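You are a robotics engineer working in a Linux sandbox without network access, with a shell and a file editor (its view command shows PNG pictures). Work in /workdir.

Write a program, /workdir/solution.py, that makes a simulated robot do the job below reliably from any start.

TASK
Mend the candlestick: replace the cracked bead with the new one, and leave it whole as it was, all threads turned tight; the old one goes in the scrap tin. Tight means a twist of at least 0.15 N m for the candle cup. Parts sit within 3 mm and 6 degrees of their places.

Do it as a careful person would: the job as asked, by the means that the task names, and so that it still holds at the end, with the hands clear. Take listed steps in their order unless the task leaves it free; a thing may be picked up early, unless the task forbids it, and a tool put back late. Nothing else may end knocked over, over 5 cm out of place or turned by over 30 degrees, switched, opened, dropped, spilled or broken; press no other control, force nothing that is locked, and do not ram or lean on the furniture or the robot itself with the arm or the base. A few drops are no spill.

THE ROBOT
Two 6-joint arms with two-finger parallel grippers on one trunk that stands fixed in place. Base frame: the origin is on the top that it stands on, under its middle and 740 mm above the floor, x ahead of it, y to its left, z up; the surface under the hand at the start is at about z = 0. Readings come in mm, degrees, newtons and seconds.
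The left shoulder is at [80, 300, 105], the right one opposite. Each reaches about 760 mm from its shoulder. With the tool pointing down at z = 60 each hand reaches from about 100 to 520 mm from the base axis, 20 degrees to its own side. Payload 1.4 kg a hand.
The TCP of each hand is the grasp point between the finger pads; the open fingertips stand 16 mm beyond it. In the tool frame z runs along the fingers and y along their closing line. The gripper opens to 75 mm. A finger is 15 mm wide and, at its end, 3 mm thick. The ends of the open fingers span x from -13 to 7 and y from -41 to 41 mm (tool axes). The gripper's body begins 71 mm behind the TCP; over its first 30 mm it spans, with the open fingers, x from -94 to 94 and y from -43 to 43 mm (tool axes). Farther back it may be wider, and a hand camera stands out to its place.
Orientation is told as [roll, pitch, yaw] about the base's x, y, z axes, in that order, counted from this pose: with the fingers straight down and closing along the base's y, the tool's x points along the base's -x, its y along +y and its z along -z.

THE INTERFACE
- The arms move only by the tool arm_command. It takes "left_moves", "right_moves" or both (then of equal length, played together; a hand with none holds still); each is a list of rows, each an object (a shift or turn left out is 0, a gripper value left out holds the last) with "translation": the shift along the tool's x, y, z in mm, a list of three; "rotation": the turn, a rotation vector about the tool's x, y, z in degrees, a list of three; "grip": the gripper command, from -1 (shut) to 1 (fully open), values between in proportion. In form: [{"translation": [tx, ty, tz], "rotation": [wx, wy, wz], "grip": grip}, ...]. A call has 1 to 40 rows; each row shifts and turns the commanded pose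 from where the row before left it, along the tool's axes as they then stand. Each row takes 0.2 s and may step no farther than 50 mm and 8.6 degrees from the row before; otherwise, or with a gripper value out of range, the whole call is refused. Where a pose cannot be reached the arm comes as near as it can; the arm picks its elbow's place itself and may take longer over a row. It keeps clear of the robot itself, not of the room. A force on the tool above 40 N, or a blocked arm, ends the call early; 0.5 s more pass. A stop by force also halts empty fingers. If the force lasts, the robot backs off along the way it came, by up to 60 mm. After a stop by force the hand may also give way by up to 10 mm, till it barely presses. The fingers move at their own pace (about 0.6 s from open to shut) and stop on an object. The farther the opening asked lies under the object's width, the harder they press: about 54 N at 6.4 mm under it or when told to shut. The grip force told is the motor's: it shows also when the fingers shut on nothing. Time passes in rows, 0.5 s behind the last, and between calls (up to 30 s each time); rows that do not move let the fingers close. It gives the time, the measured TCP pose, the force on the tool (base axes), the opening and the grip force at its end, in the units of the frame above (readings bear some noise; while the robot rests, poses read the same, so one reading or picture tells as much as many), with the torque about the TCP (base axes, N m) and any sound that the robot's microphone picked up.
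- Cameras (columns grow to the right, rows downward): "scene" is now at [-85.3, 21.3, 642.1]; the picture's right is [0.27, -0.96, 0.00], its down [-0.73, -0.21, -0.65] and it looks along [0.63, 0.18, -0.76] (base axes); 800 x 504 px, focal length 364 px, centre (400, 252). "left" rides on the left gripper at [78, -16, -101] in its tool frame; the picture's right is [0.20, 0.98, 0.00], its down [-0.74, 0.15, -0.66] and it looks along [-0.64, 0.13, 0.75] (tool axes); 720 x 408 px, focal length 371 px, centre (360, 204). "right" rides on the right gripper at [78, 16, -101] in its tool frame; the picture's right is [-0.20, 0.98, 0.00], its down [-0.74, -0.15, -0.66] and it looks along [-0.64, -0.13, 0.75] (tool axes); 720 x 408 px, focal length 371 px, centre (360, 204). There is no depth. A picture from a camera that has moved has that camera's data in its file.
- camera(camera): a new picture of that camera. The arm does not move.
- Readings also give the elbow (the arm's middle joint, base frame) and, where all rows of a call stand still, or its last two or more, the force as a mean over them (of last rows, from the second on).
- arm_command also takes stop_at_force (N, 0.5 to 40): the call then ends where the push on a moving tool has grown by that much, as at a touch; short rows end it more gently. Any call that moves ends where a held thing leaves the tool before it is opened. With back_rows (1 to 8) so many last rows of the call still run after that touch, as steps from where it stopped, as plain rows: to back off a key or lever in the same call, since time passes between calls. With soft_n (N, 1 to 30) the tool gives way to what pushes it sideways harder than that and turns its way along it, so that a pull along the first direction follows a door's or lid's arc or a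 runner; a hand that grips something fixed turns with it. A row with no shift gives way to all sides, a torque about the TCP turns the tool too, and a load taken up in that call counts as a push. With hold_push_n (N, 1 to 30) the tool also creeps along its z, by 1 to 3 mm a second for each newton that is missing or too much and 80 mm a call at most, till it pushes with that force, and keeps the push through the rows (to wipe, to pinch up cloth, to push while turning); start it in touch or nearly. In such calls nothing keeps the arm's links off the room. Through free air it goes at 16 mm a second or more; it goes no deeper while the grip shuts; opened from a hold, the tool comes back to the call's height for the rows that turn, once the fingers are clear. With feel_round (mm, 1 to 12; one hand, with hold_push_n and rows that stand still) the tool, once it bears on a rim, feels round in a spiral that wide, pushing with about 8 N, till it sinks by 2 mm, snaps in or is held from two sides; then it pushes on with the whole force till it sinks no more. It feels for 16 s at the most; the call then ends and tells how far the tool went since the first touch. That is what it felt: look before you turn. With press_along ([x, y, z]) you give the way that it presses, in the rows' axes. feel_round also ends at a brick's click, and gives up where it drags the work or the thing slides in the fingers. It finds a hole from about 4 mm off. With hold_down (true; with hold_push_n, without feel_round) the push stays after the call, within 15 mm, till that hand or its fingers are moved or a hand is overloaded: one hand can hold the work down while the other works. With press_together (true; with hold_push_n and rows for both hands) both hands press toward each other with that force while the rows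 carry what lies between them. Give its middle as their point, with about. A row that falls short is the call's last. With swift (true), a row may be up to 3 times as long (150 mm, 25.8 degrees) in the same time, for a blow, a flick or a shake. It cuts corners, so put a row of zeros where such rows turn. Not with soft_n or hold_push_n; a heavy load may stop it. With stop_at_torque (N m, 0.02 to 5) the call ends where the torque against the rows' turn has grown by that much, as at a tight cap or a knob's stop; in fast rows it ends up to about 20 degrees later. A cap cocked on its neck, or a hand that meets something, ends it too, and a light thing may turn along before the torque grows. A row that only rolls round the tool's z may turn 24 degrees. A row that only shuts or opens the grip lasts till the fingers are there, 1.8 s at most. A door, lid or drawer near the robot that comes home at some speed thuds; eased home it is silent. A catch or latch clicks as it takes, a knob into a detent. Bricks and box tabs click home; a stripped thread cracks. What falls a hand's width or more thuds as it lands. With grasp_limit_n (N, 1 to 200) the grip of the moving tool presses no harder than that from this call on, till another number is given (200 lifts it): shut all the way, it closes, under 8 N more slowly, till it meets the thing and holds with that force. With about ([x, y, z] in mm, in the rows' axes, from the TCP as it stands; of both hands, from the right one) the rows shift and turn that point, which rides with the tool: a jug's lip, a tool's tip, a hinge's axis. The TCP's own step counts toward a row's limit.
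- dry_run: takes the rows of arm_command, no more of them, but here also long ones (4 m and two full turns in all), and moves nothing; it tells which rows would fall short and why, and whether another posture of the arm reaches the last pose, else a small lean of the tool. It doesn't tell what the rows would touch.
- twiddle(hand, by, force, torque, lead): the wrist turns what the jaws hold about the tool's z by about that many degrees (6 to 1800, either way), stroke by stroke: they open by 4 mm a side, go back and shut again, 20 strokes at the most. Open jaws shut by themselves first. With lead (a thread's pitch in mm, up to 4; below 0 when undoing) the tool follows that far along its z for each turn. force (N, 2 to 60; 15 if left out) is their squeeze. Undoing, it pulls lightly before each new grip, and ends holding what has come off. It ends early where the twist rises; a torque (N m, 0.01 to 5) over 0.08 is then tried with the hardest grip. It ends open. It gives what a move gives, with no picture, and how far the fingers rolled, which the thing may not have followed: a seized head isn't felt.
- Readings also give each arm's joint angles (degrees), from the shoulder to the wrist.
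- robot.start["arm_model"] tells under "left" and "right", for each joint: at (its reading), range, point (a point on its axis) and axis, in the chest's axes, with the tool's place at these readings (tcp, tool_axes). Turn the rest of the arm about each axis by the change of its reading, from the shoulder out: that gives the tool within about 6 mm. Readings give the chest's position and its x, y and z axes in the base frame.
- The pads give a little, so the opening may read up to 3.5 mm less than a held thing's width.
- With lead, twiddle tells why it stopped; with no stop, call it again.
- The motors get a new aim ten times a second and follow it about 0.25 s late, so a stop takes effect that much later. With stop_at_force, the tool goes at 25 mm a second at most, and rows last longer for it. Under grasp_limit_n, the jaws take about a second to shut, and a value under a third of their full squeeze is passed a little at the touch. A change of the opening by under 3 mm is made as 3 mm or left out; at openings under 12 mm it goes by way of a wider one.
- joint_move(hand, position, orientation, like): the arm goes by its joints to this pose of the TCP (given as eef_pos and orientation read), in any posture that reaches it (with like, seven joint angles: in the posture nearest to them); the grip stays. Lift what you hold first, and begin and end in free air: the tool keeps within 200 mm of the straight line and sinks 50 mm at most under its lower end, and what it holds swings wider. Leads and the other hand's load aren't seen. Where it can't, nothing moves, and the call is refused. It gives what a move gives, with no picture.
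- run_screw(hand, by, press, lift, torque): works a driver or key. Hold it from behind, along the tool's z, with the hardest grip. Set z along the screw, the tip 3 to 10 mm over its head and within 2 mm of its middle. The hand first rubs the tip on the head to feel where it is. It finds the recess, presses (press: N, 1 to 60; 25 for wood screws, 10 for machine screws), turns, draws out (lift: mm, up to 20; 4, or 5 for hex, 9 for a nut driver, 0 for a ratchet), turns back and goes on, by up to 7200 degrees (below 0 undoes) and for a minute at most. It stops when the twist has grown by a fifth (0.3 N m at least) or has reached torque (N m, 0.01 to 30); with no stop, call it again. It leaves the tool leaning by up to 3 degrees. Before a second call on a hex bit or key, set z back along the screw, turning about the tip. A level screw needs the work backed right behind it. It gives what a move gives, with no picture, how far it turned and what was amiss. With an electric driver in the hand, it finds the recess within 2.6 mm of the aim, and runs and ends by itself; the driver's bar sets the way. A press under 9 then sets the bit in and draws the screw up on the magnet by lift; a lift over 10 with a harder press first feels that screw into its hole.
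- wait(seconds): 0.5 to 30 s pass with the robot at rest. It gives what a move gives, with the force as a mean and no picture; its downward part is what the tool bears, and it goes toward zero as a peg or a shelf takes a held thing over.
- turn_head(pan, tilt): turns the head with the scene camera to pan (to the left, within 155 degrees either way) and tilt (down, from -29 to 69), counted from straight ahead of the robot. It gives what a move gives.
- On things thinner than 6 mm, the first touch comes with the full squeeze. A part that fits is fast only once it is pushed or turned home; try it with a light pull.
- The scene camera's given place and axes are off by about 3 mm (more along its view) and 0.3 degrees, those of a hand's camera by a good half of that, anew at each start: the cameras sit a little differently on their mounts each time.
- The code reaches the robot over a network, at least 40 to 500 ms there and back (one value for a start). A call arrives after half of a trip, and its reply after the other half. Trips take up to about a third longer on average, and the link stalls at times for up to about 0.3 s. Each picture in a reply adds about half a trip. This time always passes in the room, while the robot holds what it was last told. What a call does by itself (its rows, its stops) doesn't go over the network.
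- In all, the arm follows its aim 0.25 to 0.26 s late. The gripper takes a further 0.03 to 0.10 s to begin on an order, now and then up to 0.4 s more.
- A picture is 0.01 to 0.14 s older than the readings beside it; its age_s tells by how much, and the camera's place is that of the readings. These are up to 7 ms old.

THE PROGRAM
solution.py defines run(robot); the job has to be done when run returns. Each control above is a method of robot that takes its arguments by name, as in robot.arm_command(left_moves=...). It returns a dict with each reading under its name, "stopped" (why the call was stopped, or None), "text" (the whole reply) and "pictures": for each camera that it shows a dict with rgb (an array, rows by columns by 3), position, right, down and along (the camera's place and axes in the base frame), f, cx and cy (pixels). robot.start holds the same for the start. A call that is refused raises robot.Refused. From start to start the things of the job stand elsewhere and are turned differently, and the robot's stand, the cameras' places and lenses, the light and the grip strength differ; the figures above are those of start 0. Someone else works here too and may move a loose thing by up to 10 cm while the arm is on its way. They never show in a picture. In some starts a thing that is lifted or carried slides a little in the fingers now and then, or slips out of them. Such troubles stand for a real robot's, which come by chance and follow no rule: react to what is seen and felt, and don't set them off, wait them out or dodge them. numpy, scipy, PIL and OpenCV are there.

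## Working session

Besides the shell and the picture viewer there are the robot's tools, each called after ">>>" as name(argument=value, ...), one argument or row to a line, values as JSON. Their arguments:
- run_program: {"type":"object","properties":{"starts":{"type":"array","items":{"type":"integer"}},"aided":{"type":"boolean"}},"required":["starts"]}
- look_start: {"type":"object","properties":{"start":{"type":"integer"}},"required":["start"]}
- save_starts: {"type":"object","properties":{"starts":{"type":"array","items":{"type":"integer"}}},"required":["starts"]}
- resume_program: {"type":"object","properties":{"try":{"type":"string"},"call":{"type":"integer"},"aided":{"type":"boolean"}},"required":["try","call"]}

Start 0 reads:
time: 0.0
left_eef_pos: [393.2, 296.4, 116.2]
left_orientation: [-0.3, 1.7, 0.1]
left_wrist_force: [-0.1, -0.7, 0.1]
left_wrist_torque: [-0.01, 0.01, 0.0]
left_grip_width: 74.9
left_finger_force: 0.1
left_joint angles: [0.4, 25.2, 0.0, 76.0, 80.5, 89.7, 0.5]
left_elbow: [192.9, 298.9, 343.9]
right_eef_pos: [397.7, -295.5, 120.6]
right_orientation: [0.4, 1.6, -0.1]
right_wrist_force: [-0.7, -0.9, -0.1]
right_wrist_torque: [0.0, -0.01, 0.02]
right_grip_width: 74.9
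right_finger_force: 0.0
right_joint angles: [0.5, 26.3, 0.0, 73.5, 81.9, 89.5, 0.5]
right_elbow: [197.0, -298.9, 341.9]
chest position: [-0.0, -0.1, 105.0]
chest axes: [[1.0, 0.0, 0.0], [0.0, 1.0, 0.0], [0.0, 0.0, 1.0]]
head pan, tilt: [16.0, 49.3]
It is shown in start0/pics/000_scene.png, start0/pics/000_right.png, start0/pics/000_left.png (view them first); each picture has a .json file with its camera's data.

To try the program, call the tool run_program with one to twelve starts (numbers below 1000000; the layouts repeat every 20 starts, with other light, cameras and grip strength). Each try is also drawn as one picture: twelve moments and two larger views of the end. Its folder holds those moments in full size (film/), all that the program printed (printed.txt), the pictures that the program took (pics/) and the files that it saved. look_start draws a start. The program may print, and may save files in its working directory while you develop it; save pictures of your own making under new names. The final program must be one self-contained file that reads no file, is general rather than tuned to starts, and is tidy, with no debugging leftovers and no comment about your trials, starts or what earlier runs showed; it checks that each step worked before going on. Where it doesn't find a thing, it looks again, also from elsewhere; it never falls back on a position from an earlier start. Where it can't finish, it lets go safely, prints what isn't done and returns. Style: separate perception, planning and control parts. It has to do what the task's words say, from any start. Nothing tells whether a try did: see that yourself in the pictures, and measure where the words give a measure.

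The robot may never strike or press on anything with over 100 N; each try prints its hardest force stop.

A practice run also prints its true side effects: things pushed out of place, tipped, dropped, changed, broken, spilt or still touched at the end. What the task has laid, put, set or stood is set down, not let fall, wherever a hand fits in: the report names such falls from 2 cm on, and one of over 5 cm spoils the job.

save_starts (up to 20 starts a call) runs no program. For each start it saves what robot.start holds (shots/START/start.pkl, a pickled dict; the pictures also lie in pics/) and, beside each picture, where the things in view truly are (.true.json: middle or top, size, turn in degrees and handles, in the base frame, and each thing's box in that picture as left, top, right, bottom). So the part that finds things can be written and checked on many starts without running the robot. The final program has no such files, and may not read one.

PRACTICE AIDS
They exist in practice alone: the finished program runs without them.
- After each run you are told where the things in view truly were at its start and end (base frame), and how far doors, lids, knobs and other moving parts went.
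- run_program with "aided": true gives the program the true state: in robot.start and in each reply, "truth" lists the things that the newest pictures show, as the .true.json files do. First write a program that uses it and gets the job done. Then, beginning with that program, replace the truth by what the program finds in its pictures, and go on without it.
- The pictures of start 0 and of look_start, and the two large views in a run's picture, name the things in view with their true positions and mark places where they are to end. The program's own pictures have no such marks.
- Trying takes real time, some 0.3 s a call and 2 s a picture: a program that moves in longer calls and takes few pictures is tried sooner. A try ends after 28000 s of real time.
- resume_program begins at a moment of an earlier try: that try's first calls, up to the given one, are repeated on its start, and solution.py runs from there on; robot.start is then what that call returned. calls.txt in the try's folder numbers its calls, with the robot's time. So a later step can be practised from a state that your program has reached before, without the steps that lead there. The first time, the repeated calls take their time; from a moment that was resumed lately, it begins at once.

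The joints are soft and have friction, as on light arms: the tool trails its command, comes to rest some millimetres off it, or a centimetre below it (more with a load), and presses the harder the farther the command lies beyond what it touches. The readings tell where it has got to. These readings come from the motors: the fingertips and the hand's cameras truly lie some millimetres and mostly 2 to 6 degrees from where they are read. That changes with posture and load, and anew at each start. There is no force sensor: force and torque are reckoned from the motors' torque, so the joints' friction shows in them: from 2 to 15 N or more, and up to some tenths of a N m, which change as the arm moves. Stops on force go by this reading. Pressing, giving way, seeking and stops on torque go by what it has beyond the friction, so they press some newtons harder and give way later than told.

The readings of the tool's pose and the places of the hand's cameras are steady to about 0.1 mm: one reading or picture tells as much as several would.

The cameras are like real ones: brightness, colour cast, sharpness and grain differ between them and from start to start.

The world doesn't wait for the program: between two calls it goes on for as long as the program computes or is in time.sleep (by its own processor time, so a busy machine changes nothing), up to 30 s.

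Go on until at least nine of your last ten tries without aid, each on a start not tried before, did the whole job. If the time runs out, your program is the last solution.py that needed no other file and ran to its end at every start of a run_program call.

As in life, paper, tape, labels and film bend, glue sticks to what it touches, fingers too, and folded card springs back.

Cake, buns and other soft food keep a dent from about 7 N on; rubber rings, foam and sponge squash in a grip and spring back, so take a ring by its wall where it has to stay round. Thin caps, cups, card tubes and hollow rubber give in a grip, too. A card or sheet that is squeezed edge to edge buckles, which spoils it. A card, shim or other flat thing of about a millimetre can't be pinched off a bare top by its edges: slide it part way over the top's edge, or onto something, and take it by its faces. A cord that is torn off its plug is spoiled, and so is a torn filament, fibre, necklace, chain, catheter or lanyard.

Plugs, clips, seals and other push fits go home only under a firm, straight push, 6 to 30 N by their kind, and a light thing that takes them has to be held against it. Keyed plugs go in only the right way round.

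```bash
cd /workdir; ls -laR . | head -50; cat start0/pics/*.json; nproc; free -g; python3 -V
```

```text
.:
total 16
drwxr-xr-x  4 agent agent 4096 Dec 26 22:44 .
drwxr-xr-x 22 root  root  4096 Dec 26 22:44 ..
drwxr-xr-x  2 agent agent 4096 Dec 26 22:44 pics
drwxr-xr-x  3 agent agent 4096 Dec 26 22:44 start0

./pics:
total 8
drwxr-xr-x 2 agent agent 4096 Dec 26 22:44 .
drwxr-xr-x 4 agent agent 4096 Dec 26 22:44 ..

./start0:
total 12
drwxr-xr-x 3 agent agent 4096 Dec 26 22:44 .
drwxr-xr-x 4 agent agent 4096 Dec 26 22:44 ..
drwxr-xr-x 2 agent agent 4096 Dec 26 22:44 pics

./start0/pics:
total 1428
drwxr-xr-x 2 agent agent   4096 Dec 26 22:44 .
drwxr-xr-x 3 agent agent   4096 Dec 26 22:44 ..
-rw-r--r-- 1 agent agent    195 Jan  1  1970 000_left.json
-rw-r--r-- 1 agent agent 415878 Jan  1  1970 000_left.png
-rw-r--r-- 1 agent agent    195 Jan  1  1970 000_right.json
-rw-r--r-- 1 agent agent 409566 Jan  1  1970 000_right.png
-rw-r--r-- 1 agent agent    194 Jan  1  1970 000_scene.json
-rw-r--r-- 1 agent agent 614223 Jan  1  1970 000_scene.png
{"position": [318.5, 281.3, 219.2], "right": [-0.2055, 0.9787, 0.0012], "down": [0.7558, 0.1579, 0.6355], "along": [0.6218, 0.1316, -0.7721], "f": 370.6, "cx": 360.0, "cy": 204.0, "age_s": 0.031}{"position": [322.3, -279.5, 222.6], "right": [0.2042, 0.979, 0.0032], "down": [0.755, -0.1595, 0.6361], "along": [0.6232, -0.1274, -0.7717], "f": 370.6, "cx": 360.0, "cy": 204.0, "age_s": 0.019}{"position": [-85.3, 21.3, 642.1], "right": [0.2749, -0.9615, 0.0], "down": [-0.7286, -0.2084, -0.6525], "along": [0.6273, 0.1794, -0.7578], "f": 363.7, "cx": 400.0, "cy": 252.0, "age_s": 0.044}2
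               total        used        free      shared  buff/cache   available
Mem:               3           0           3           0           0           3
Swap:              0           0           0
Python 3.13.15
```

View /workdir/start0/pics/000_scene.png

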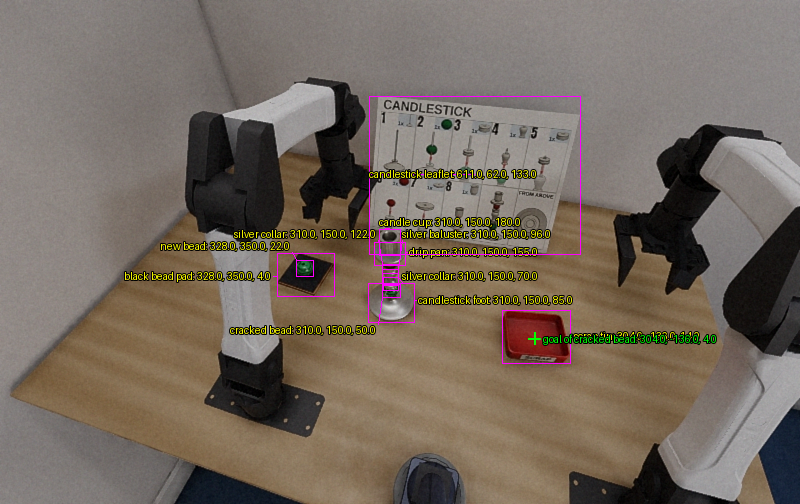

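View /workdir/start0/pics/000_right.png

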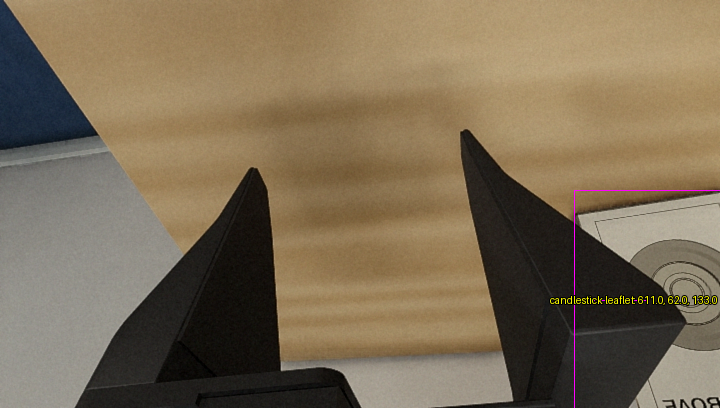

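View /workdir/start0/pics/000_left.png

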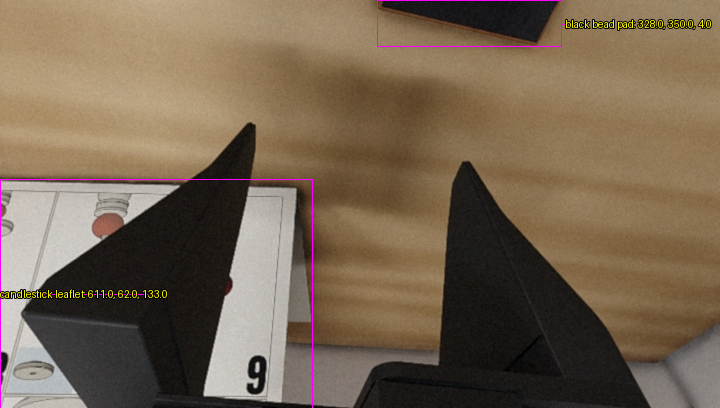

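>>> save_starts(
  starts=[0,1,2,3,4,5,6,7,8,9,10,11,12,13,14,15,16,17,18,19],
)

```text
shots/0: start.pkl, pics/000_scene.true.json, pics/000_right.true.json, pics/000_left.true.json
shots/1: start.pkl, pics/000_scene.true.json, pics/000_right.true.json, pics/000_left.true.json
shots/2: start.pkl, pics/000_scene.true.json, pics/000_right.true.json, pics/000_left.true.json
shots/3: start.pkl, pics/000_scene.true.json, pics/000_right.true.json, pics/000_left.true.json
shots/4: start.pkl, pics/000_scene.true.json, pics/000_right.true.json, pics/000_left.true.json
shots/5: start.pkl, pics/000_scene.true.json, pics/000_right.true.json, pics/000_left.true.json
shots/6: start.pkl, pics/000_scene.true.json, pics/000_right.true.json, pics/000_left.true.json
shots/7: start.pkl, pics/000_scene.true.json, pics/000_right.true.json, pics/000_left.true.json
shots/8: start.pkl, pics/000_scene.true.json, pics/000_right.true.json, pics/000_left.true.json
shots/9: start.pkl, pics/000_scene.true.json, pics/000_right.true.json, pics/000_left.true.json
shots/10: start.pkl, pics/000_scene.true.json, pics/000_right.true.json, pics/000_left.true.json
shots/11: start.pkl, pics/000_scene.true.json, pics/000_right.true.json, pics/000_left.true.json
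shots/12: start.pkl, pics/000_scene.true.json, pics/000_right.true.json, pics/000_left.true.json
shots/13: start.pkl, pics/000_scene.true.json, pics/000_right.true.json, pics/000_left.true.json
shots/14: start.pkl, pics/000_scene.true.json, pics/000_right.true.json, pics/000_left.true.json
shots/15: start.pkl, pics/000_scene.true.json, pics/000_right.true.json, pics/000_left.true.json
shots/16: start.pkl, pics/000_scene.true.json, pics/000_right.true.json, pics/000_left.true.json
shots/17: start.pkl, pics/000_scene.true.json, pics/000_right.true.json, pics/000_left.true.json
shots/18: start.pkl, pics/000_scene.true.json, pics/000_right.true.json, pics/000_left.true.json
shots/19: start.pkl, pics/000_scene.true.json, pics/000_right.true.json, pics/000_left.true.json
```

```bash
cd /workdir; ls -R shots/0; cat shots/0/pics/000_scene.true.json; python3 -c "
import pickle
d=pickle.load(open('shots/0/start.pkl','rb'))
for k,v in d.items():
    if k!='pictures': print(k,':',v)
print({k:{a:(b if a!='rgb' else b.shape) for a,b in v.items()} for k,v in d['pictures'].items()})
"
```

```text
shots/0:
pics
start.pkl

shots/0/pics:
000_left.json
000_left.png
000_left.true.json
000_right.json
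000_right.png
000_right.true.json
000_scene.json
000_scene.png
000_scene.true.json
{"time_s": 0.0, "things": [{"name": "candlestick foot", "centre": [310.0, 150.0, 85.0], "size": [94.0, 94.0, 170.0], "yaw": -117.0, "tilt": 0, "foot_top_z": [0.0, 170.0], "box": [368, 283, 414, 322]}, {"name": "new bead", "centre": [328.0, 350.0, 22.0], "size": [36.0, 36.0, 28.0], "yaw": -95.0, "tilt": 0, "foot_top_z": [8.0, 36.0], "box": [296, 260, 313, 276]}, {"name": "silver collar", "centre": [310.0, 150.0, 70.0], "size": [28.0, 28.0, 12.0], "yaw": -117.0, "tilt": 0, "foot_top_z": [64.0, 76.0], "box": [383, 277, 398, 290]}, {"name": "silver baluster", "centre": [310.0, 150.0, 96.0], "size": [30.0, 30.0, 40.0], "yaw": -117.0, "tilt": 0, "foot_top_z": [76.0, 116.0], "box": [382, 269, 398, 285]}, {"name": "silver collar", "centre": [310.0, 150.0, 122.0], "size": [28.0, 28.0, 12.0], "yaw": -117.0, "tilt": 0, "foot_top_z": [116.0, 128.0], "box": [382, 264, 398, 273]}, {"name": "drip pan", "centre": [310.0, 150.0, 155.0], "size": [54.0, 54.0, 14.0], "yaw": -117.0, "tilt": 0, "foot_top_z": [148.0, 161.0], "box": [374, 242, 405, 265]}, {"name": "candle cup", "centre": [310.0, 150.0, 180.0], "size": [34.0, 34.0, 37.0], "yaw": -117.0, "tilt": 0, "foot_top_z": [161.0, 198.0], "box": [379, 229, 400, 255]}, {"name": "cracked bead", "centre": [310.0, 150.0, 50.0], "size": [36.0, 36.0, 28.0], "yaw": -117.0, "tilt": 0, "foot_top_z": [36.0, 64.0], "box": [382, 284, 400, 297]}, {"name": "stick tin", "top": [304.0, -136.0, 4.0], "size": [104.0, 84.0], "yaw": -80.0}, {"name": "black bead pad", "centre": [328.0, 350.0, 4.0], "size": [90.0, 90.0, 8.0], "yaw": -95.0, "tilt": 0, "foot_top_z": [0.0, 8.0], "box": [277, 253, 334, 296]}, {"name": "scrap tin", "centre": [304.0, -136.0, 14.0], "size": [110.0, 90.0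, 28.0], "yaw": -80.0, "tilt": 0, "foot_top_z": [0.0, 28.0], "box": [502, 310, 570, 363]}, {"name": "candlestick leaflet", "centre": [611.0, 62.0, 133.0], "size": [420.0, 193.0, 265.0], "yaw": -85.0, "tilt": 0, "foot_top_z": [0.0, 265.0], "box": [369, 96, 580, 254]}]}stopped : None
text : time: 0.0
left_eef_pos: [393.2, 296.4, 116.2]
left_orientation: [-0.3, 1.7, 0.1]
left_wrist_force: [-0.1, -0.7, 0.1]
left_wrist_torque: [-0.01, 0.01, 0.0]
left_grip_width: 74.9
left_finger_force: 0.1
left_joint angles: [0.4, 25.2, 0.0, 76.0, 80.5, 89.7, 0.5]
left_elbow: [192.9, 298.9, 343.9]
right_eef_pos: [397.7, -295.5, 120.6]
right_orientation: [0.4, 1.6, -0.1]
right_wrist_force: [-0.7, -0.9, -0.1]
right_wrist_torque: [0.0, -0.01, 0.02]
right_grip_width: 74.9
right_finger_force: 0.0
right_joint angles: [0.5, 26.3, 0.0, 73.5, 81.9, 89.5, 0.5]
right_elbow: [197.0, -298.9, 341.9]
chest position: [-0.0, -0.1, 105.0]
chest axes: [[1.0, 0.0, 0.0], [0.0, 1.0, 0.0], [0.0, 0.0, 1.0]]
head pan, tilt: [16.0, 49.3]
time : 0.0
left_eef_pos : [393.2, 296.4, 116.2]
left_orientation : [-0.3, 1.7, 0.1]
left_wrist_force : [-0.1, -0.7, 0.1]
left_wrist_torque : [-0.01, 0.01, 0.0]
left_grip_width : 74.9
left_finger_force : 0.1
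left_joint angles : [0.4, 25.2, 0.0, 76.0, 80.5, 89.7, 0.5]
left_elbow : [192.9, 298.9, 343.9]
right_eef_pos : [397.7, -295.5, 120.6]
right_orientation : [0.4, 1.6, -0.1]
right_wrist_force : [-0.7, -0.9, -0.1]
right_wrist_torque : [0.0, -0.01, 0.02]
right_grip_width : 74.9
right_finger_force : 0.0
right_joint angles : [0.5, 26.3, 0.0, 73.5, 81.9, 89.5, 0.5]
right_elbow : [197.0, -298.9, 341.9]
chest position : [-0.0, -0.1, 105.0]
chest axes : [[1.0, 0.0, 0.0], [0.0, 1.0, 0.0], [0.0, 0.0, 1.0]]
head pan, tilt : [16.0, 49.3]
arm_model : {'left': {'at': [0.41, 25.23, 0.0, 76.02, 80.47, 89.7, 0.55], 'range': [[-148.0, 173.0], [-88.0, 118.0], [0.0, 0.0], [2.0, 175.0], [-88.0, 88.0], [2.0, 178.0], [-118.0, 118.0]], 'point': [[60.0, 300.0, -40.9], [80.0, 299.8, 0.0], [80.0, 299.8, 0.0], [192.5, 299.0, 238.9], [444.5, 297.2, 249.9], [481.8, 297.0, 174.8], [441.2, 297.1, 140.7]], 'axis': [[0.0, 0.0, -1.0], [0.0072, 1.0, 0.0], [0.0, 0.0, 0.0], [0.0072, 1.0, 0.0], [0.0072, 1.0, 0.0], [0.9995, -0.0072, -0.0299], [0.0299, 0.005, 0.9995]], 'slides': [False, False, False, False, False, False, False], 'tcp': [393.3, 296.3, 11.1], 'tool_axes': [[-0.9996, -0.0024, 0.03], [-0.0026, 1.0, -0.005], [-0.0299, -0.005, -0.9995]]}, 'right': {'at': [0.46, 26.25, 0.0, 73.47, 81.91, 89.54, 0.54], 'range': [[-148.0, 173.0], [-88.0, 118.0], [0.0, 0.0], [2.0, 175.0], [-88.0, 88.0], [2.0, 178.0], [-118.0, 118.0]], 'point': [[60.0, -300.0, -40.9], [80.0, -299.8, 0.0], [80.0, -299.8, 0.0], [196.8, -298.9, 236.8], [448.4, -296.9, 254.6], [485.8, -296.6, 179.5], [445.3, -296.6, 145.3]], 'axis': [[0.0, 0.0, 1.0], [-0.008, 1.0, 0.0], [0.0, 0.0, 0.0], [-0.008, 1.0, 0.0], [-0.008, 1.0, 0.0], [-0.9996, -0.008, 0.0284], [-0.0284, 0.0078, -0.9996]], 'slides': [False, False, False, False, False, False, False], 'tcp':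 [397.6, -295.6, 15.6], 'tool_axes': [[-0.9996, 0.0015, 0.0284], [0.0017, 1.0, 0.0077], [-0.0284, 0.0078, -0.9996]]}}
{'scene': {'position': array([-85.3,  21.3, 642.1]), 'right': array([ 0.2749, -0.9615,  0.    ]), 'down': array([-0.7286, -0.2084, -0.6525]), 'along': array([ 0.6273,  0.1794, -0.7578]), 'f': 363.7, 'cx': 400.0, 'cy': 252.0, 'age_s': 0.044, 'rgb': (504, 800, 3)}, 'right': {'position': array([ 322.3, -279.5,  222.6]), 'right': array([0.2042, 0.979 , 0.0032]), 'down': array([ 0.755 , -0.1595,  0.6361]), 'along': array([ 0.6232, -0.1274, -0.7717]), 'f': 370.6, 'cx': 360.0, 'cy': 204.0, 'age_s': 0.019, 'rgb': (408, 720, 3)}, 'left': {'position': array([318.5, 281.3, 219.2]), 'right': array([-0.2055,  0.9787,  0.0012]), 'down': array([0.7558, 0.1579, 0.6355]), 'along': array([ 0.6218,  0.1316, -0.7721]), 'f': 370.6, 'cx': 360.0, 'cy': 204.0, 'age_s': 0.031, 'rgb': (408, 720, 3)}}
```

View /workdir/shots/0/pics/000_scene.png

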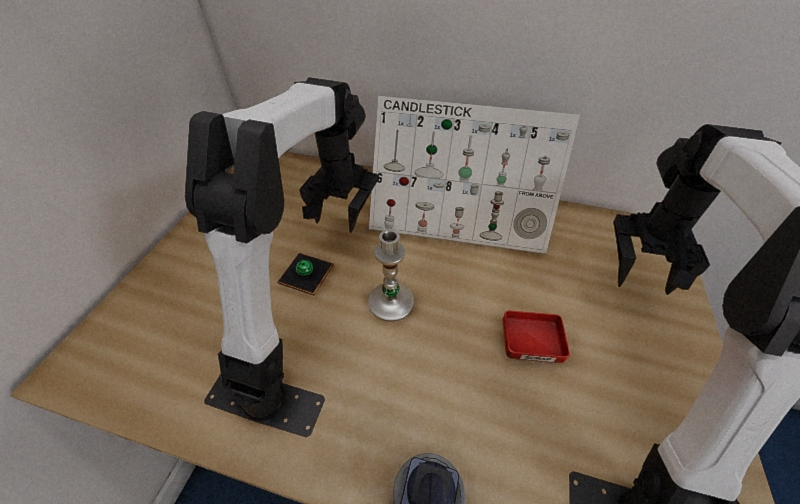

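```bash
cd /workdir; python3 -c "
import json,pickle
for s in range(20):
    t=json.load(open(f'shots/{s}/pics/000_scene.true.json'))
    d=pickle.load(open(f'shots/{s}/start.pkl','rb'))
    print('==',s,d['head pan, tilt'],d['left_eef_pos'],d['right_eef_pos'],d['pictures']['scene']['position'],d['pictures']['scene']['f'], d['chest position'])
    for x in sorted(t['things'],key=lambda x:(x.get('centre',[0,0,0])[0],x.get('centre',[0,0,0])[2])):
        print('   ',x['name'],x.get('centre',x.get('top')),x['size'],x['yaw'],x.get('foot_top_z'))
"
python3 -c "
from PIL import Image
import numpy as np
for k in range(2):
    W=Image.new('RGB',(1600,1260+252))
    for i in range(10):
        s=k*10+i
        im=Image.open(f'/workdir/shots/{s}/pics/000_scene.png').resize((533,336))
        W.paste(im,((i%3)*533,(i//3)*336))
    W.crop((0,0,1600,1344)).save(f'/tmp/sheet{k}.png')
"
```

```text
== 0 [16.0, 49.3] [393.2, 296.4, 116.2] [397.7, -295.5, 120.6] [-85.3  21.3 642.1] 363.7 [-0.0, -0.1, 105.0]
    stick tin [304.0, -136.0, 4.0] [104.0, 84.0] -80.0 None
    scrap tin [304.0, -136.0, 14.0] [110.0, 90.0, 28.0] -80.0 [0.0, 28.0]
    cracked bead [310.0, 150.0, 50.0] [36.0, 36.0, 28.0] -117.0 [36.0, 64.0]
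    silver collar [310.0, 150.0, 70.0] [28.0, 28.0, 12.0] -117.0 [64.0, 76.0]
    candlestick foot [310.0, 150.0, 85.0] [94.0, 94.0, 170.0] -117.0 [0.0, 170.0]
    silver baluster [310.0, 150.0, 96.0] [30.0, 30.0, 40.0] -117.0 [76.0, 116.0]
    silver collar [310.0, 150.0, 122.0] [28.0, 28.0, 12.0] -117.0 [116.0, 128.0]
    drip pan [310.0, 150.0, 155.0] [54.0, 54.0, 14.0] -117.0 [148.0, 161.0]
    candle cup [310.0, 150.0, 180.0] [34.0, 34.0, 37.0] -117.0 [161.0, 198.0]
    black bead pad [328.0, 350.0, 4.0] [90.0, 90.0, 8.0] -95.0 [0.0, 8.0]
    new bead [328.0, 350.0, 22.0] [36.0, 36.0, 28.0] -95.0 [8.0, 36.0]
    candlestick leaflet [611.0, 62.0, 133.0] [420.0, 193.0, 265.0] -85.0 [0.0, 265.0]
== 1 [-7.8, 61.5] [396.8, 296.3, 114.7] [397.4, -295.9, 120.7] [-95.6  -8.8 626.8] 319.1 [-0.1, 0.0, 105.1]
    stick tin [285.0, -207.0, 4.0] [104.0, 84.0] -70.0 None
    cracked bead [226.0, -52.0, 50.0] [36.0, 36.0, 28.0] -103.0 [36.0, 64.0]
    silver collar [226.0, -52.0, 70.0] [28.0, 28.0, 12.0] -103.0 [64.0, 76.0]
    candlestick foot [226.0, -52.0, 85.0] [94.0, 94.0, 170.0] -103.0 [0.0, 170.0]
    silver baluster [226.0, -52.0, 96.0] [30.0, 30.0, 40.0] -103.0 [76.0, 116.0]
    silver collar [226.0, -52.0, 122.0] [28.0, 28.0, 12.0] -103.0 [116.0, 128.0]
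    drip pan [226.0, -52.0, 155.0] [54.0, 54.0, 14.0] -103.0 [148.0, 161.0]
    candle cup [226.0, -52.0, 180.0] [34.0, 34.0, 37.0] -103.0 [161.0, 198.0]
    black bead pad [277.0, 211.0, 4.0] [90.0, 90.0, 8.0] -92.0 [0.0, 8.0]
    new bead [277.0, 211.0, 22.0] [36.0, 36.0, 28.0] -92.0 [8.0, 36.0]
    scrap tin [285.0, -207.0, 14.0] [110.0, 90.0, 28.0] -70.0 [0.0, 28.0]
    candlestick leaflet [518.0, -7.0, 133.0] [420.0, 193.0, 265.0] -80.0 [0.0, 265.0]
== 2 [8.4, 68.8] [398.0, 295.3, 115.5] [397.2, -296.1, 120.6] [-104.7    8.1  619.1] 303.8 [-0.0, 0.0, 104.9]
    stick tin [332.0, -65.0, 4.0] [104.0, 84.0] -66.0 None
    cracked bead [193.0, 152.0, 50.0] [36.0, 36.0, 28.0] -61.0 [36.0, 64.0]
    silver collar [193.0, 152.0, 70.0] [28.0, 28.0, 12.0] -61.0 [64.0, 76.0]
    candlestick foot [193.0, 152.0, 85.0] [94.0, 94.0, 170.0] -61.0 [0.0, 170.0]
    silver baluster [193.0, 152.0, 96.0] [30.0, 30.0, 40.0] -61.0 [76.0, 116.0]
    silver collar [193.0, 152.0, 122.0] [28.0, 28.0, 12.0] -61.0 [116.0, 128.0]
    drip pan [193.0, 152.0, 155.0] [54.0, 54.0, 14.0] -61.0 [148.0, 161.0]
    candle cup [193.0, 152.0, 180.0] [34.0, 34.0, 37.0] -61.0 [161.0, 198.0]
    black bead pad [256.0, 341.0, 4.0] [90.0, 90.0, 8.0] -85.0 [0.0, 8.0]
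    new bead [256.0, 341.0, 22.0] [36.0, 36.0, 28.0] -85.0 [8.0, 36.0]
    scrap tin [332.0, -65.0, 14.0] [110.0, 90.0, 28.0] -66.0 [0.0, 28.0]
    candlestick leaflet [553.0, 174.0, 133.0] [420.0, 193.0, 265.0] -98.0 [0.0, 265.0]
== 3 [12.9, 59.4] [396.2, 296.0, 131.8] [397.9, -295.7, 120.6] [-94.4  15.1 629.2] 369.4 [-0.2, -0.1, 105.1]
    stick tin [204.0, -48.0, 4.0] [104.0, 84.0] -117.0 None
    cracked bead [127.0, 107.0, 50.0] [36.0, 36.0, 28.0] -104.0 [36.0, 64.0]
    silver collar [127.0, 107.0, 70.0] [28.0, 28.0, 12.0] -104.0 [64.0, 76.0]
    candlestick foot [127.0, 107.0, 85.0] [94.0, 94.0, 170.0] -104.0 [0.0, 170.0]
    silver baluster [127.0, 107.0, 96.0] [30.0, 30.0, 40.0] -104.0 [76.0, 116.0]
    silver collar [127.0, 107.0, 122.0] [28.0, 28.0, 12.0] -104.0 [116.0, 128.0]
    drip pan [127.0, 107.0, 155.0] [54.0, 54.0, 14.0] -104.0 [148.0, 161.0]
    candle cup [127.0, 107.0, 180.0] [34.0, 34.0, 37.0] -104.0 [161.0, 198.0]
    black bead pad [199.0, 367.0, 4.0] [90.0, 90.0, 8.0] -92.0 [0.0, 8.0]
    scrap tin [204.0, -48.0, 14.0] [110.0, 90.0, 28.0] -117.0 [0.0, 28.0]
    candlestick leaflet [470.0, 174.0, 133.0] [420.0, 193.0, 265.0] -104.0 [0.0, 265.0]
== 4 [8.9, 62.1] [397.9, 295.8, 104.5] [396.7, -296.0, 121.5] [-96.6   9.9 626.2] 329.6 [0.0, 0.0, 104.9]
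    stick tin [316.0, -184.0, 4.0] [104.0, 84.0] -67.0 None
    cracked bead [243.0, 39.0, 50.0] [36.0, 36.0, 28.0] -68.0 [36.0, 64.0]
    silver collar [243.0, 39.0, 70.0] [28.0, 28.0, 12.0] -68.0 [64.0, 76.0]
    candlestick foot [243.0, 39.0, 85.0] [94.0, 94.0, 170.0] -68.0 [0.0, 170.0]
    silver baluster [243.0, 39.0, 96.0] [30.0, 30.0, 40.0] -68.0 [76.0, 116.0]
    silver collar [243.0, 39.0, 122.0] [28.0, 28.0, 12.0] -68.0 [116.0, 128.0]
    drip pan [243.0, 39.0, 155.0] [54.0, 54.0, 14.0] -68.0 [148.0, 161.0]
    candle cup [243.0, 39.0, 180.0] [34.0, 34.0, 37.0] -68.0 [161.0, 198.0]
    black bead pad [297.0, 199.0, 4.0] [90.0, 90.0, 8.0] -73.0 [0.0, 8.0]
    new bead [297.0, 199.0, 22.0] [36.0, 36.0, 28.0] -73.0 [8.0, 36.0]
    scrap tin [316.0, -184.0, 14.0] [110.0, 90.0, 28.0] -67.0 [0.0, 28.0]
    candlestick leaflet [587.0, 88.0, 133.0] [420.0, 193.0, 265.0] -91.0 [0.0, 265.0]
== 5 [4.3, 57.1] [396.8, 295.5, 115.2] [398.4, -295.7, 120.3] [-90.4   5.2 631.9] 415.2 [-0.2, -0.1, 105.0]
    stick tin [259.0, -103.0, 4.0] [104.0, 84.0] -100.0 None
    scrap tin [259.0, -103.0, 14.0] [110.0, 90.0, 28.0] -100.0 [0.0, 28.0]
    black bead pad [313.0, 305.0, 4.0] [90.0, 90.0, 8.0] -107.0 [0.0, 8.0]
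    new bead [313.0, 305.0, 22.0] [36.0, 36.0, 28.0] -107.0 [8.0, 36.0]
    cracked bead [313.0, 192.0, 50.0] [36.0, 36.0, 28.0] -106.0 [36.0, 64.0]
    silver collar [313.0, 192.0, 70.0] [28.0, 28.0, 12.0] -106.0 [64.0, 76.0]
    candlestick foot [313.0, 192.0, 85.0] [94.0, 94.0, 170.0] -106.0 [0.0, 170.0]
    silver baluster [313.0, 192.0, 96.0] [30.0, 30.0, 40.0] -106.0 [76.0, 116.0]
    silver collar [313.0, 192.0, 122.0] [28.0, 28.0, 12.0] -106.0 [116.0, 128.0]
    drip pan [313.0, 192.0, 155.0] [54.0, 54.0, 14.0] -106.0 [148.0, 161.0]
    candle cup [313.0, 192.0, 180.0] [34.0, 34.0, 37.0] -106.0 [161.0, 198.0]
    candlestick leaflet [540.0, 163.0, 133.0] [420.0, 193.0, 265.0] -82.0 [0.0, 265.0]
== 6 [19.5, 43.6] [393.7, 296.1, 116.4] [396.8, -296.1, 121.2] [-82.3  27.6 650.1] 324.3 [-0.1, -0.0, 105.0]
    stick tin [330.0, -94.0, 4.0] [104.0, 84.0] -66.0 None
    scrap tin [330.0, -94.0, 14.0] [110.0, 90.0, 28.0] -66.0 [0.0, 28.0]
    black bead pad [332.0, 270.0, 4.0] [90.0, 90.0, 8.0] -97.0 [0.0, 8.0]
    new bead [332.0, 270.0, 22.0] [36.0, 36.0, 28.0] -97.0 [8.0, 36.0]
    cracked bead [342.0, 126.0, 50.0] [36.0, 36.0, 28.0] -111.0 [36.0, 64.0]
    silver collar [342.0, 126.0, 70.0] [28.0, 28.0, 12.0] -111.0 [64.0, 76.0]
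    candlestick foot [342.0, 126.0, 85.0] [94.0, 94.0, 170.0] -111.0 [0.0, 170.0]
    silver baluster [342.0, 126.0, 96.0] [30.0, 30.0, 40.0] -111.0 [76.0, 116.0]
    silver collar [342.0, 126.0, 122.0] [28.0, 28.0, 12.0] -111.0 [116.0, 128.0]
    drip pan [342.0, 126.0, 155.0] [54.0, 54.0, 14.0] -111.0 [148.0, 161.0]
    candle cup [342.0, 126.0, 180.0] [34.0, 34.0, 37.0] -111.0 [161.0, 198.0]
    candlestick leaflet [579.0, 89.0, 133.0] [420.0, 193.0, 265.0] -102.0 [0.0, 265.0]
== 7 [2.9, 50.4] [397.8, 296.1, 115.5] [396.6, -295.7, 121.6] [-83.5   3.9 640.5] 356.3 [0.1, -0.0, 104.9]
    stick tin [263.0, -79.0, 4.0] [104.0, 84.0] -75.0 None
    scrap tin [263.0, -79.0, 14.0] [110.0, 90.0, 28.0] -75.0 [0.0, 28.0]
    cracked bead [318.0, 116.0, 50.0] [36.0, 36.0, 28.0] -124.0 [36.0, 64.0]
    silver collar [318.0, 116.0, 70.0] [28.0, 28.0, 12.0] -124.0 [64.0, 76.0]
    candlestick foot [318.0, 116.0, 85.0] [94.0, 94.0, 170.0] -124.0 [0.0, 170.0]
    silver baluster [318.0, 116.0, 96.0] [30.0, 30.0, 40.0] -124.0 [76.0, 116.0]
    silver collar [318.0, 116.0, 122.0] [28.0, 28.0, 12.0] -124.0 [116.0, 128.0]
    drip pan [318.0, 116.0, 155.0] [54.0, 54.0, 14.0] -124.0 [148.0, 161.0]
    candle cup [318.0, 116.0, 180.0] [34.0, 34.0, 37.0] -124.0 [161.0, 198.0]
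    black bead pad [332.0, 298.0, 4.0] [90.0, 90.0, 8.0] -101.0 [0.0, 8.0]
    new bead [332.0, 298.0, 22.0] [36.0, 36.0, 28.0] -101.0 [8.0, 36.0]
    candlestick leaflet [562.0, 90.0, 133.0] [420.0, 193.0, 265.0] -86.0 [0.0, 265.0]
== 8 [-8.0, 59.4] [398.0, 295.2, 116.0] [397.2, -296.7, 120.7] [-93.3  -9.4 629.3] 315.5 [-0.1, -0.1, 105.0]
    stick tin [313.0, -186.0, 4.0] [104.0, 84.0] -104.0 None
    cracked bead [206.0, 147.0, 50.0] [36.0, 36.0, 28.0] -117.0 [36.0, 64.0]
    silver collar [206.0, 147.0, 70.0] [28.0, 28.0, 12.0] -117.0 [64.0, 76.0]
    candlestick foot [206.0, 147.0, 85.0] [94.0, 94.0, 170.0] -117.0 [0.0, 170.0]
    silver baluster [206.0, 147.0, 96.0] [30.0, 30.0, 40.0] -117.0 [76.0, 116.0]
    silver collar [206.0, 147.0, 122.0] [28.0, 28.0, 12.0] -117.0 [116.0, 128.0]
    drip pan [206.0, 147.0, 155.0] [54.0, 54.0, 14.0] -117.0 [148.0, 161.0]
    candle cup [206.0, 147.0, 180.0] [34.0, 34.0, 37.0] -117.0 [161.0, 198.0]
    scrap tin [313.0, -186.0, 14.0] [110.0, 90.0, 28.0] -104.0 [0.0, 28.0]
    black bead pad [332.0, 226.0, 4.0] [90.0, 90.0, 8.0] -84.0 [0.0, 8.0]
    new bead [332.0, 226.0, 22.0] [36.0, 36.0, 28.0] -84.0 [8.0, 36.0]
    candlestick leaflet [603.0, 23.0, 133.0] [420.0, 193.0, 265.0] -89.0 [0.0, 265.0]
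== 9 [-22.3, 68.1] [398.1, 295.8, 117.3] [397.3, -296.4, 120.4] [-107.5  -21.6  619.8] 328.2 [0.1, 0.1, 105.1]
    stick tin [332.0, -237.0, 4.0] [104.0, 84.0] -96.0 None
    cracked bead [168.0, 94.0, 50.0] [36.0, 36.0, 28.0] -119.0 [36.0, 64.0]
    silver collar [168.0, 94.0, 70.0] [28.0, 28.0, 12.0] -119.0 [64.0, 76.0]
    candlestick foot [168.0, 94.0, 85.0] [94.0, 94.0, 170.0] -119.0 [0.0, 170.0]
    silver baluster [168.0, 94.0, 96.0] [30.0, 30.0, 40.0] -119.0 [76.0, 116.0]
    silver collar [168.0, 94.0, 122.0] [28.0, 28.0, 12.0] -119.0 [116.0, 128.0]
    drip pan [168.0, 94.0, 155.0] [54.0, 54.0, 14.0] -119.0 [148.0, 161.0]
    candle cup [168.0, 94.0, 180.0] [34.0, 34.0, 37.0] -119.0 [161.0, 198.0]
    black bead pad [294.0, 138.0, 4.0] [90.0, 90.0, 8.0] -79.0 [0.0, 8.0]
    new bead [294.0, 138.0, 22.0] [36.0, 36.0, 28.0] -79.0 [8.0, 36.0]
    scrap tin [332.0, -237.0, 14.0] [110.0, 90.0, 28.0] -96.0 [0.0, 28.0]
    candlestick leaflet [564.0, -68.0, 133.0] [420.0, 193.0, 265.0] -75.0 [0.0, 265.0]
== 10 [20.4, 56.9] [397.1, 296.1, 115.1] [397.1, -296.2, 120.2] [-94.3  24.4 632.3] 358.7 [0.0, -0.1, 105.0]
    stick tin [263.0, -135.0, 4.0] [104.0, 84.0] -59.0 None
    cracked bead [179.0, 68.0, 50.0] [36.0, 36.0, 28.0] -118.0 [36.0, 64.0]
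    silver collar [179.0, 68.0, 70.0] [28.0, 28.0, 12.0] -118.0 [64.0, 76.0]
    candlestick foot [179.0, 68.0, 85.0] [94.0, 94.0, 170.0] -118.0 [0.0, 170.0]
    silver baluster [179.0, 68.0, 96.0] [30.0, 30.0, 40.0] -118.0 [76.0, 116.0]
    silver collar [179.0, 68.0, 122.0] [28.0, 28.0, 12.0] -118.0 [116.0, 128.0]
    drip pan [179.0, 68.0, 155.0] [54.0, 54.0, 14.0] -118.0 [148.0, 161.0]
    candle cup [179.0, 68.0, 180.0] [34.0, 34.0, 37.0] -118.0 [161.0, 198.0]
    black bead pad [237.0, 334.0, 4.0] [90.0, 90.0, 8.0] -88.0 [0.0, 8.0]
    new bead [237.0, 334.0, 22.0] [36.0, 36.0, 28.0] -88.0 [8.0, 36.0]
    scrap tin [263.0, -135.0, 14.0] [110.0, 90.0, 28.0] -59.0 [0.0, 28.0]
    candlestick leaflet [522.0, 2.0, 133.0] [420.0, 193.0, 265.0] -80.0 [0.0, 265.0]
== 11 [-9.4, 68.8] [396.9, 296.0, 112.1] [397.1, -295.5, 120.6] [-104.8   -9.1  619.2] 301.1 [0.1, -0.1, 105.0]
    stick tin [323.0, -113.0, 4.0] [104.0, 84.0] -98.0 None
    cracked bead [202.0, 73.0, 50.0] [36.0, 36.0, 28.0] -68.0 [36.0, 64.0]
    silver collar [202.0, 73.0, 70.0] [28.0, 28.0, 12.0] -68.0 [64.0, 76.0]
    candlestick foot [202.0, 73.0, 85.0] [94.0, 94.0, 170.0] -68.0 [0.0, 170.0]
    silver baluster [202.0, 73.0, 96.0] [30.0, 30.0, 40.0] -68.0 [76.0, 116.0]
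    silver collar [202.0, 73.0, 122.0] [28.0, 28.0, 12.0] -68.0 [116.0, 128.0]
    drip pan [202.0, 73.0, 155.0] [54.0, 54.0, 14.0] -68.0 [148.0, 161.0]
    candle cup [202.0, 73.0, 180.0] [34.0, 34.0, 37.0] -68.0 [161.0, 198.0]
    black bead pad [275.0, 310.0, 4.0] [90.0, 90.0, 8.0] -90.0 [0.0, 8.0]
    new bead [275.0, 310.0, 22.0] [36.0, 36.0, 28.0] -90.0 [8.0, 36.0]
    scrap tin [323.0, -113.0, 14.0] [110.0, 90.0, 28.0] -98.0 [0.0, 28.0]
    candlestick leaflet [534.0, 188.0, 133.0] [420.0, 193.0, 265.0] -81.0 [0.0, 265.0]
== 12 [21.8, 64.3] [397.7, 295.5, 114.9] [397.4, -296.1, 120.8] [-102.8   22.9  623.8] 358.7 [0.1, 0.0, 105.0]
    stick tin [223.0, -110.0, 4.0] [104.0, 84.0] -93.0 None
    black bead pad [205.0, 332.0, 4.0] [90.0, 90.0, 8.0] -91.0 [0.0, 8.0]
    new bead [205.0, 332.0, 22.0] [36.0, 36.0, 28.0] -91.0 [8.0, 36.0]
    scrap tin [223.0, -110.0, 14.0] [110.0, 90.0, 28.0] -93.0 [0.0, 28.0]
    cracked bead [235.0, 59.0, 50.0] [36.0, 36.0, 28.0] -77.0 [36.0, 64.0]
    silver collar [235.0, 59.0, 70.0] [28.0, 28.0, 12.0] -77.0 [64.0, 76.0]
    candlestick foot [235.0, 59.0, 85.0] [94.0, 94.0, 170.0] -77.0 [0.0, 170.0]
    silver baluster [235.0, 59.0, 96.0] [30.0, 30.0, 40.0] -77.0 [76.0, 116.0]
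    silver collar [235.0, 59.0, 122.0] [28.0, 28.0, 12.0] -77.0 [116.0, 128.0]
    drip pan [235.0, 59.0, 155.0] [54.0, 54.0, 14.0] -77.0 [148.0, 161.0]
    candle cup [235.0, 59.0, 180.0] [34.0, 34.0, 37.0] -77.0 [161.0, 198.0]
    candlestick leaflet [495.0, 72.0, 133.0] [420.0, 193.0, 265.0] -94.0 [0.0, 265.0]
== 13 [-12.4, 58.1] [396.9, 295.8, 108.9] [398.5, -295.2, 122.6] [-92.9 -14.8 630.7] 369.7 [0.1, 0.0, 105.2]
    stick tin [266.0, -119.0, 4.0] [104.0, 84.0] -99.0 None
    scrap tin [266.0, -119.0, 14.0] [110.0, 90.0, 28.0] -99.0 [0.0, 28.0]
    black bead pad [274.0, 251.0, 4.0] [90.0, 90.0, 8.0] -79.0 [0.0, 8.0]
    new bead [274.0, 251.0, 22.0] [36.0, 36.0, 28.0] -79.0 [8.0, 36.0]
    cracked bead [342.0, 137.0, 50.0] [36.0, 36.0, 28.0] -89.0 [36.0, 64.0]
    silver collar [342.0, 137.0, 70.0] [28.0, 28.0, 12.0] -89.0 [64.0, 76.0]
    candlestick foot [342.0, 137.0, 85.0] [94.0, 94.0, 170.0] -89.0 [0.0, 170.0]
    silver baluster [342.0, 137.0, 96.0] [30.0, 30.0, 40.0] -89.0 [76.0, 116.0]
    silver collar [342.0, 137.0, 122.0] [28.0, 28.0, 12.0] -89.0 [116.0, 128.0]
    drip pan [342.0, 137.0, 155.0] [54.0, 54.0, 14.0] -89.0 [148.0, 161.0]
    candle cup [342.0, 137.0, 180.0] [34.0, 34.0, 37.0] -89.0 [161.0, 198.0]
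    candlestick leaflet [543.0, 103.0, 133.0] [420.0, 193.0, 265.0] -81.0 [0.0, 265.0]
== 14 [0.0, 57.3] [395.9, 295.8, 115.5] [396.5, -296.1, 121.4] [-9.030e+01 -1.000e-01  6.317e+02] 330.4 [-0.2, -0.0, 105.0]
    stick tin [277.0, -188.0, 4.0] [104.0, 84.0] -95.0 None
    black bead pad [255.0, 282.0, 4.0] [90.0, 90.0, 8.0] -82.0 [0.0, 8.0]
    new bead [255.0, 282.0, 22.0] [36.0, 36.0, 28.0] -82.0 [8.0, 36.0]
    scrap tin [277.0, -188.0, 14.0] [110.0, 90.0, 28.0] -95.0 [0.0, 28.0]
    cracked bead [294.0, 161.0, 50.0] [36.0, 36.0, 28.0] -28.0 [36.0, 64.0]
    silver collar [294.0, 161.0, 70.0] [28.0, 28.0, 12.0] -28.0 [64.0, 76.0]
    candlestick foot [294.0, 161.0, 85.0] [94.0, 94.0, 170.0] -28.0 [0.0, 170.0]
    silver baluster [294.0, 161.0, 96.0] [30.0, 30.0, 40.0] -28.0 [76.0, 116.0]
    silver collar [294.0, 161.0, 122.0] [28.0, 28.0, 12.0] -28.0 [116.0, 128.0]
    drip pan [294.0, 161.0, 155.0] [54.0, 54.0, 14.0] -28.0 [148.0, 161.0]
    candle cup [294.0, 161.0, 180.0] [34.0, 34.0, 37.0] -28.0 [161.0, 198.0]
    candlestick leaflet [522.0, -37.0, 133.0] [420.0, 193.0, 265.0] -96.0 [0.0, 265.0]
== 15 [-0.9, 68.8] [396.4, 296.0, 115.2] [397.4, -295.8, 120.4] [-104.1   -0.9  619.2] 316.1 [-0.1, -0.0, 105.0]
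    stick tin [313.0, -180.0, 4.0] [104.0, 84.0] -76.0 None
    cracked bead [179.0, 0.0, 50.0] [36.0, 36.0, 28.0] -147.0 [36.0, 64.0]
    silver collar [179.0, 0.0, 70.0] [28.0, 28.0, 12.0] -147.0 [64.0, 76.0]
    candlestick foot [179.0, 0.0, 85.0] [94.0, 94.0, 170.0] -147.0 [0.0, 170.0]
    silver baluster [179.0, 0.0, 96.0] [30.0, 30.0, 40.0] -147.0 [76.0, 116.0]
    silver collar [179.0, 0.0, 122.0] [28.0, 28.0, 12.0] -147.0 [116.0, 128.0]
    drip pan [179.0, 0.0, 155.0] [54.0, 54.0, 14.0] -147.0 [148.0, 161.0]
    candle cup [179.0, 0.0, 180.0] [34.0, 34.0, 37.0] -147.0 [161.0, 198.0]
    black bead pad [299.0, 230.0, 4.0] [90.0, 90.0, 8.0] -93.0 [0.0, 8.0]
    new bead [299.0, 230.0, 22.0] [36.0, 36.0, 28.0] -93.0 [8.0, 36.0]
    scrap tin [313.0, -180.0, 14.0] [110.0, 90.0, 28.0] -76.0 [0.0, 28.0]
    candlestick leaflet [597.0, 31.0, 133.0] [420.0, 193.0, 265.0] -99.0 [0.0, 265.0]
== 16 [9.5, 43.3] [396.7, 296.0, 115.0] [396.6, -296.2, 120.7] [-78.5  13.6 650.5] 325.7 [-0.0, 0.0, 105.1]
    stick tin [317.0, -98.0, 4.0] [104.0, 84.0] -97.0 None
    black bead pad [304.0, 286.0, 4.0] [90.0, 90.0, 8.0] -90.0 [0.0, 8.0]
    new bead [304.0, 286.0, 22.0] [36.0, 36.0, 28.0] -90.0 [8.0, 36.0]
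    scrap tin [317.0, -98.0, 14.0] [110.0, 90.0, 28.0] -97.0 [0.0, 28.0]
    cracked bead [384.0, 106.0, 50.0] [36.0, 36.0, 28.0] -93.0 [36.0, 64.0]
    silver collar [384.0, 106.0, 70.0] [28.0, 28.0, 12.0] -93.0 [64.0, 76.0]
    candlestick foot [384.0, 106.0, 85.0] [94.0, 94.0, 170.0] -93.0 [0.0, 170.0]
    silver baluster [384.0, 106.0, 96.0] [30.0, 30.0, 40.0] -93.0 [76.0, 116.0]
    silver collar [384.0, 106.0, 122.0] [28.0, 28.0, 12.0] -93.0 [116.0, 128.0]
    drip pan [384.0, 106.0, 155.0] [54.0, 54.0, 14.0] -93.0 [148.0, 161.0]
    candle cup [384.0, 106.0, 180.0] [34.0, 34.0, 37.0] -93.0 [161.0, 198.0]
    candlestick leaflet [594.0, 30.0, 133.0] [420.0, 193.0, 265.0] -98.0 [0.0, 265.0]
== 17 [4.3, 58.5] [396.9, 296.4, 115.1] [397.4, -296.5, 120.6] [-91.9   5.2 630.4] 338.6 [-0.1, -0.0, 105.0]
    stick tin [322.0, -234.0, 4.0] [104.0, 84.0] -65.0 None
    cracked bead [280.0, 71.0, 50.0] [36.0, 36.0, 28.0] -61.0 [36.0, 64.0]
    silver collar [280.0, 71.0, 70.0] [28.0, 28.0, 12.0] -61.0 [64.0, 76.0]
    candlestick foot [280.0, 71.0, 85.0] [94.0, 94.0, 170.0] -61.0 [0.0, 170.0]
    silver baluster [280.0, 71.0, 96.0] [30.0, 30.0, 40.0] -61.0 [76.0, 116.0]
    silver collar [280.0, 71.0, 122.0] [28.0, 28.0, 12.0] -61.0 [116.0, 128.0]
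    drip pan [280.0, 71.0, 155.0] [54.0, 54.0, 14.0] -61.0 [148.0, 161.0]
    candle cup [280.0, 71.0, 180.0] [34.0, 34.0, 37.0] -61.0 [161.0, 198.0]
    black bead pad [303.0, 229.0, 4.0] [90.0, 90.0, 8.0] -80.0 [0.0, 8.0]
    new bead [303.0, 229.0, 22.0] [36.0, 36.0, 28.0] -80.0 [8.0, 36.0]
    scrap tin [322.0, -234.0, 14.0] [110.0, 90.0, 28.0] -65.0 [0.0, 28.0]
    candlestick leaflet [566.0, 67.0, 133.0] [420.0, 193.0, 265.0] -108.0 [0.0, 265.0]
== 18 [14.6, 48.3] [398.0, 295.5, 115.2] [396.9, -296.1, 120.6] [-84.   19.8 643.4] 324.3 [0.1, 0.1, 105.0]
    stick tin [313.0, -137.0, 4.0] [104.0, 84.0] -94.0 None
    black bead pad [296.0, 288.0, 4.0] [90.0, 90.0, 8.0] -82.0 [0.0, 8.0]
    new bead [296.0, 288.0, 22.0] [36.0, 36.0, 28.0] -82.0 [8.0, 36.0]
    scrap tin [313.0, -137.0, 14.0] [110.0, 90.0, 28.0] -94.0 [0.0, 28.0]
    cracked bead [390.0, 93.0, 50.0] [36.0, 36.0, 28.0] -88.0 [36.0, 64.0]
    silver collar [390.0, 93.0, 70.0] [28.0, 28.0, 12.0] -88.0 [64.0, 76.0]
    candlestick foot [390.0, 93.0, 85.0] [94.0, 94.0, 170.0] -88.0 [0.0, 170.0]
    silver baluster [390.0, 93.0, 96.0] [30.0, 30.0, 40.0] -88.0 [76.0, 116.0]
    silver collar [390.0, 93.0, 122.0] [28.0, 28.0, 12.0] -88.0 [116.0, 128.0]
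    drip pan [390.0, 93.0, 155.0] [54.0, 54.0, 14.0] -88.0 [148.0, 161.0]
    candle cup [390.0, 93.0, 180.0] [34.0, 34.0, 37.0] -88.0 [161.0, 198.0]
    candlestick leaflet [597.0, 101.0, 133.0] [420.0, 193.0, 265.0] -99.0 [0.0, 265.0]
== 19 [0.5, 63.8] [397.0, 295.4, 113.8] [397.9, -296.3, 120.3] [-9.790e+01  5.000e-01  6.242e+02] 325.1 [-0.2, -0.1, 104.9]
    stick tin [197.0, -137.0, 4.0] [104.0, 84.0] -116.0 None
    scrap tin [197.0, -137.0, 14.0] [110.0, 90.0, 28.0] -116.0 [0.0, 28.0]
    black bead pad [232.0, 313.0, 4.0] [90.0, 90.0, 8.0] -91.0 [0.0, 8.0]
    new bead [232.0, 313.0, 22.0] [36.0, 36.0, 28.0] -91.0 [8.0, 36.0]
    cracked bead [322.0, 50.0, 50.0] [36.0, 36.0, 28.0] -84.0 [36.0, 64.0]
    silver collar [322.0, 50.0, 70.0] [28.0, 28.0, 12.0] -84.0 [64.0, 76.0]
    candlestick foot [322.0, 50.0, 85.0] [94.0, 94.0, 170.0] -84.0 [0.0, 170.0]
    silver baluster [322.0, 50.0, 96.0] [30.0, 30.0, 40.0] -84.0 [76.0, 116.0]
    silver collar [322.0, 50.0, 122.0] [28.0, 28.0, 12.0] -84.0 [116.0, 128.0]
    drip pan [322.0, 50.0, 155.0] [54.0, 54.0, 14.0] -84.0 [148.0, 161.0]
    candle cup [322.0, 50.0, 180.0] [34.0, 34.0, 37.0] -84.0 [161.0, 198.0]
    candlestick leaflet [511.0, 117.0, 133.0] [420.0, 193.0, 265.0] -88.0 [0.0, 265.0]
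```

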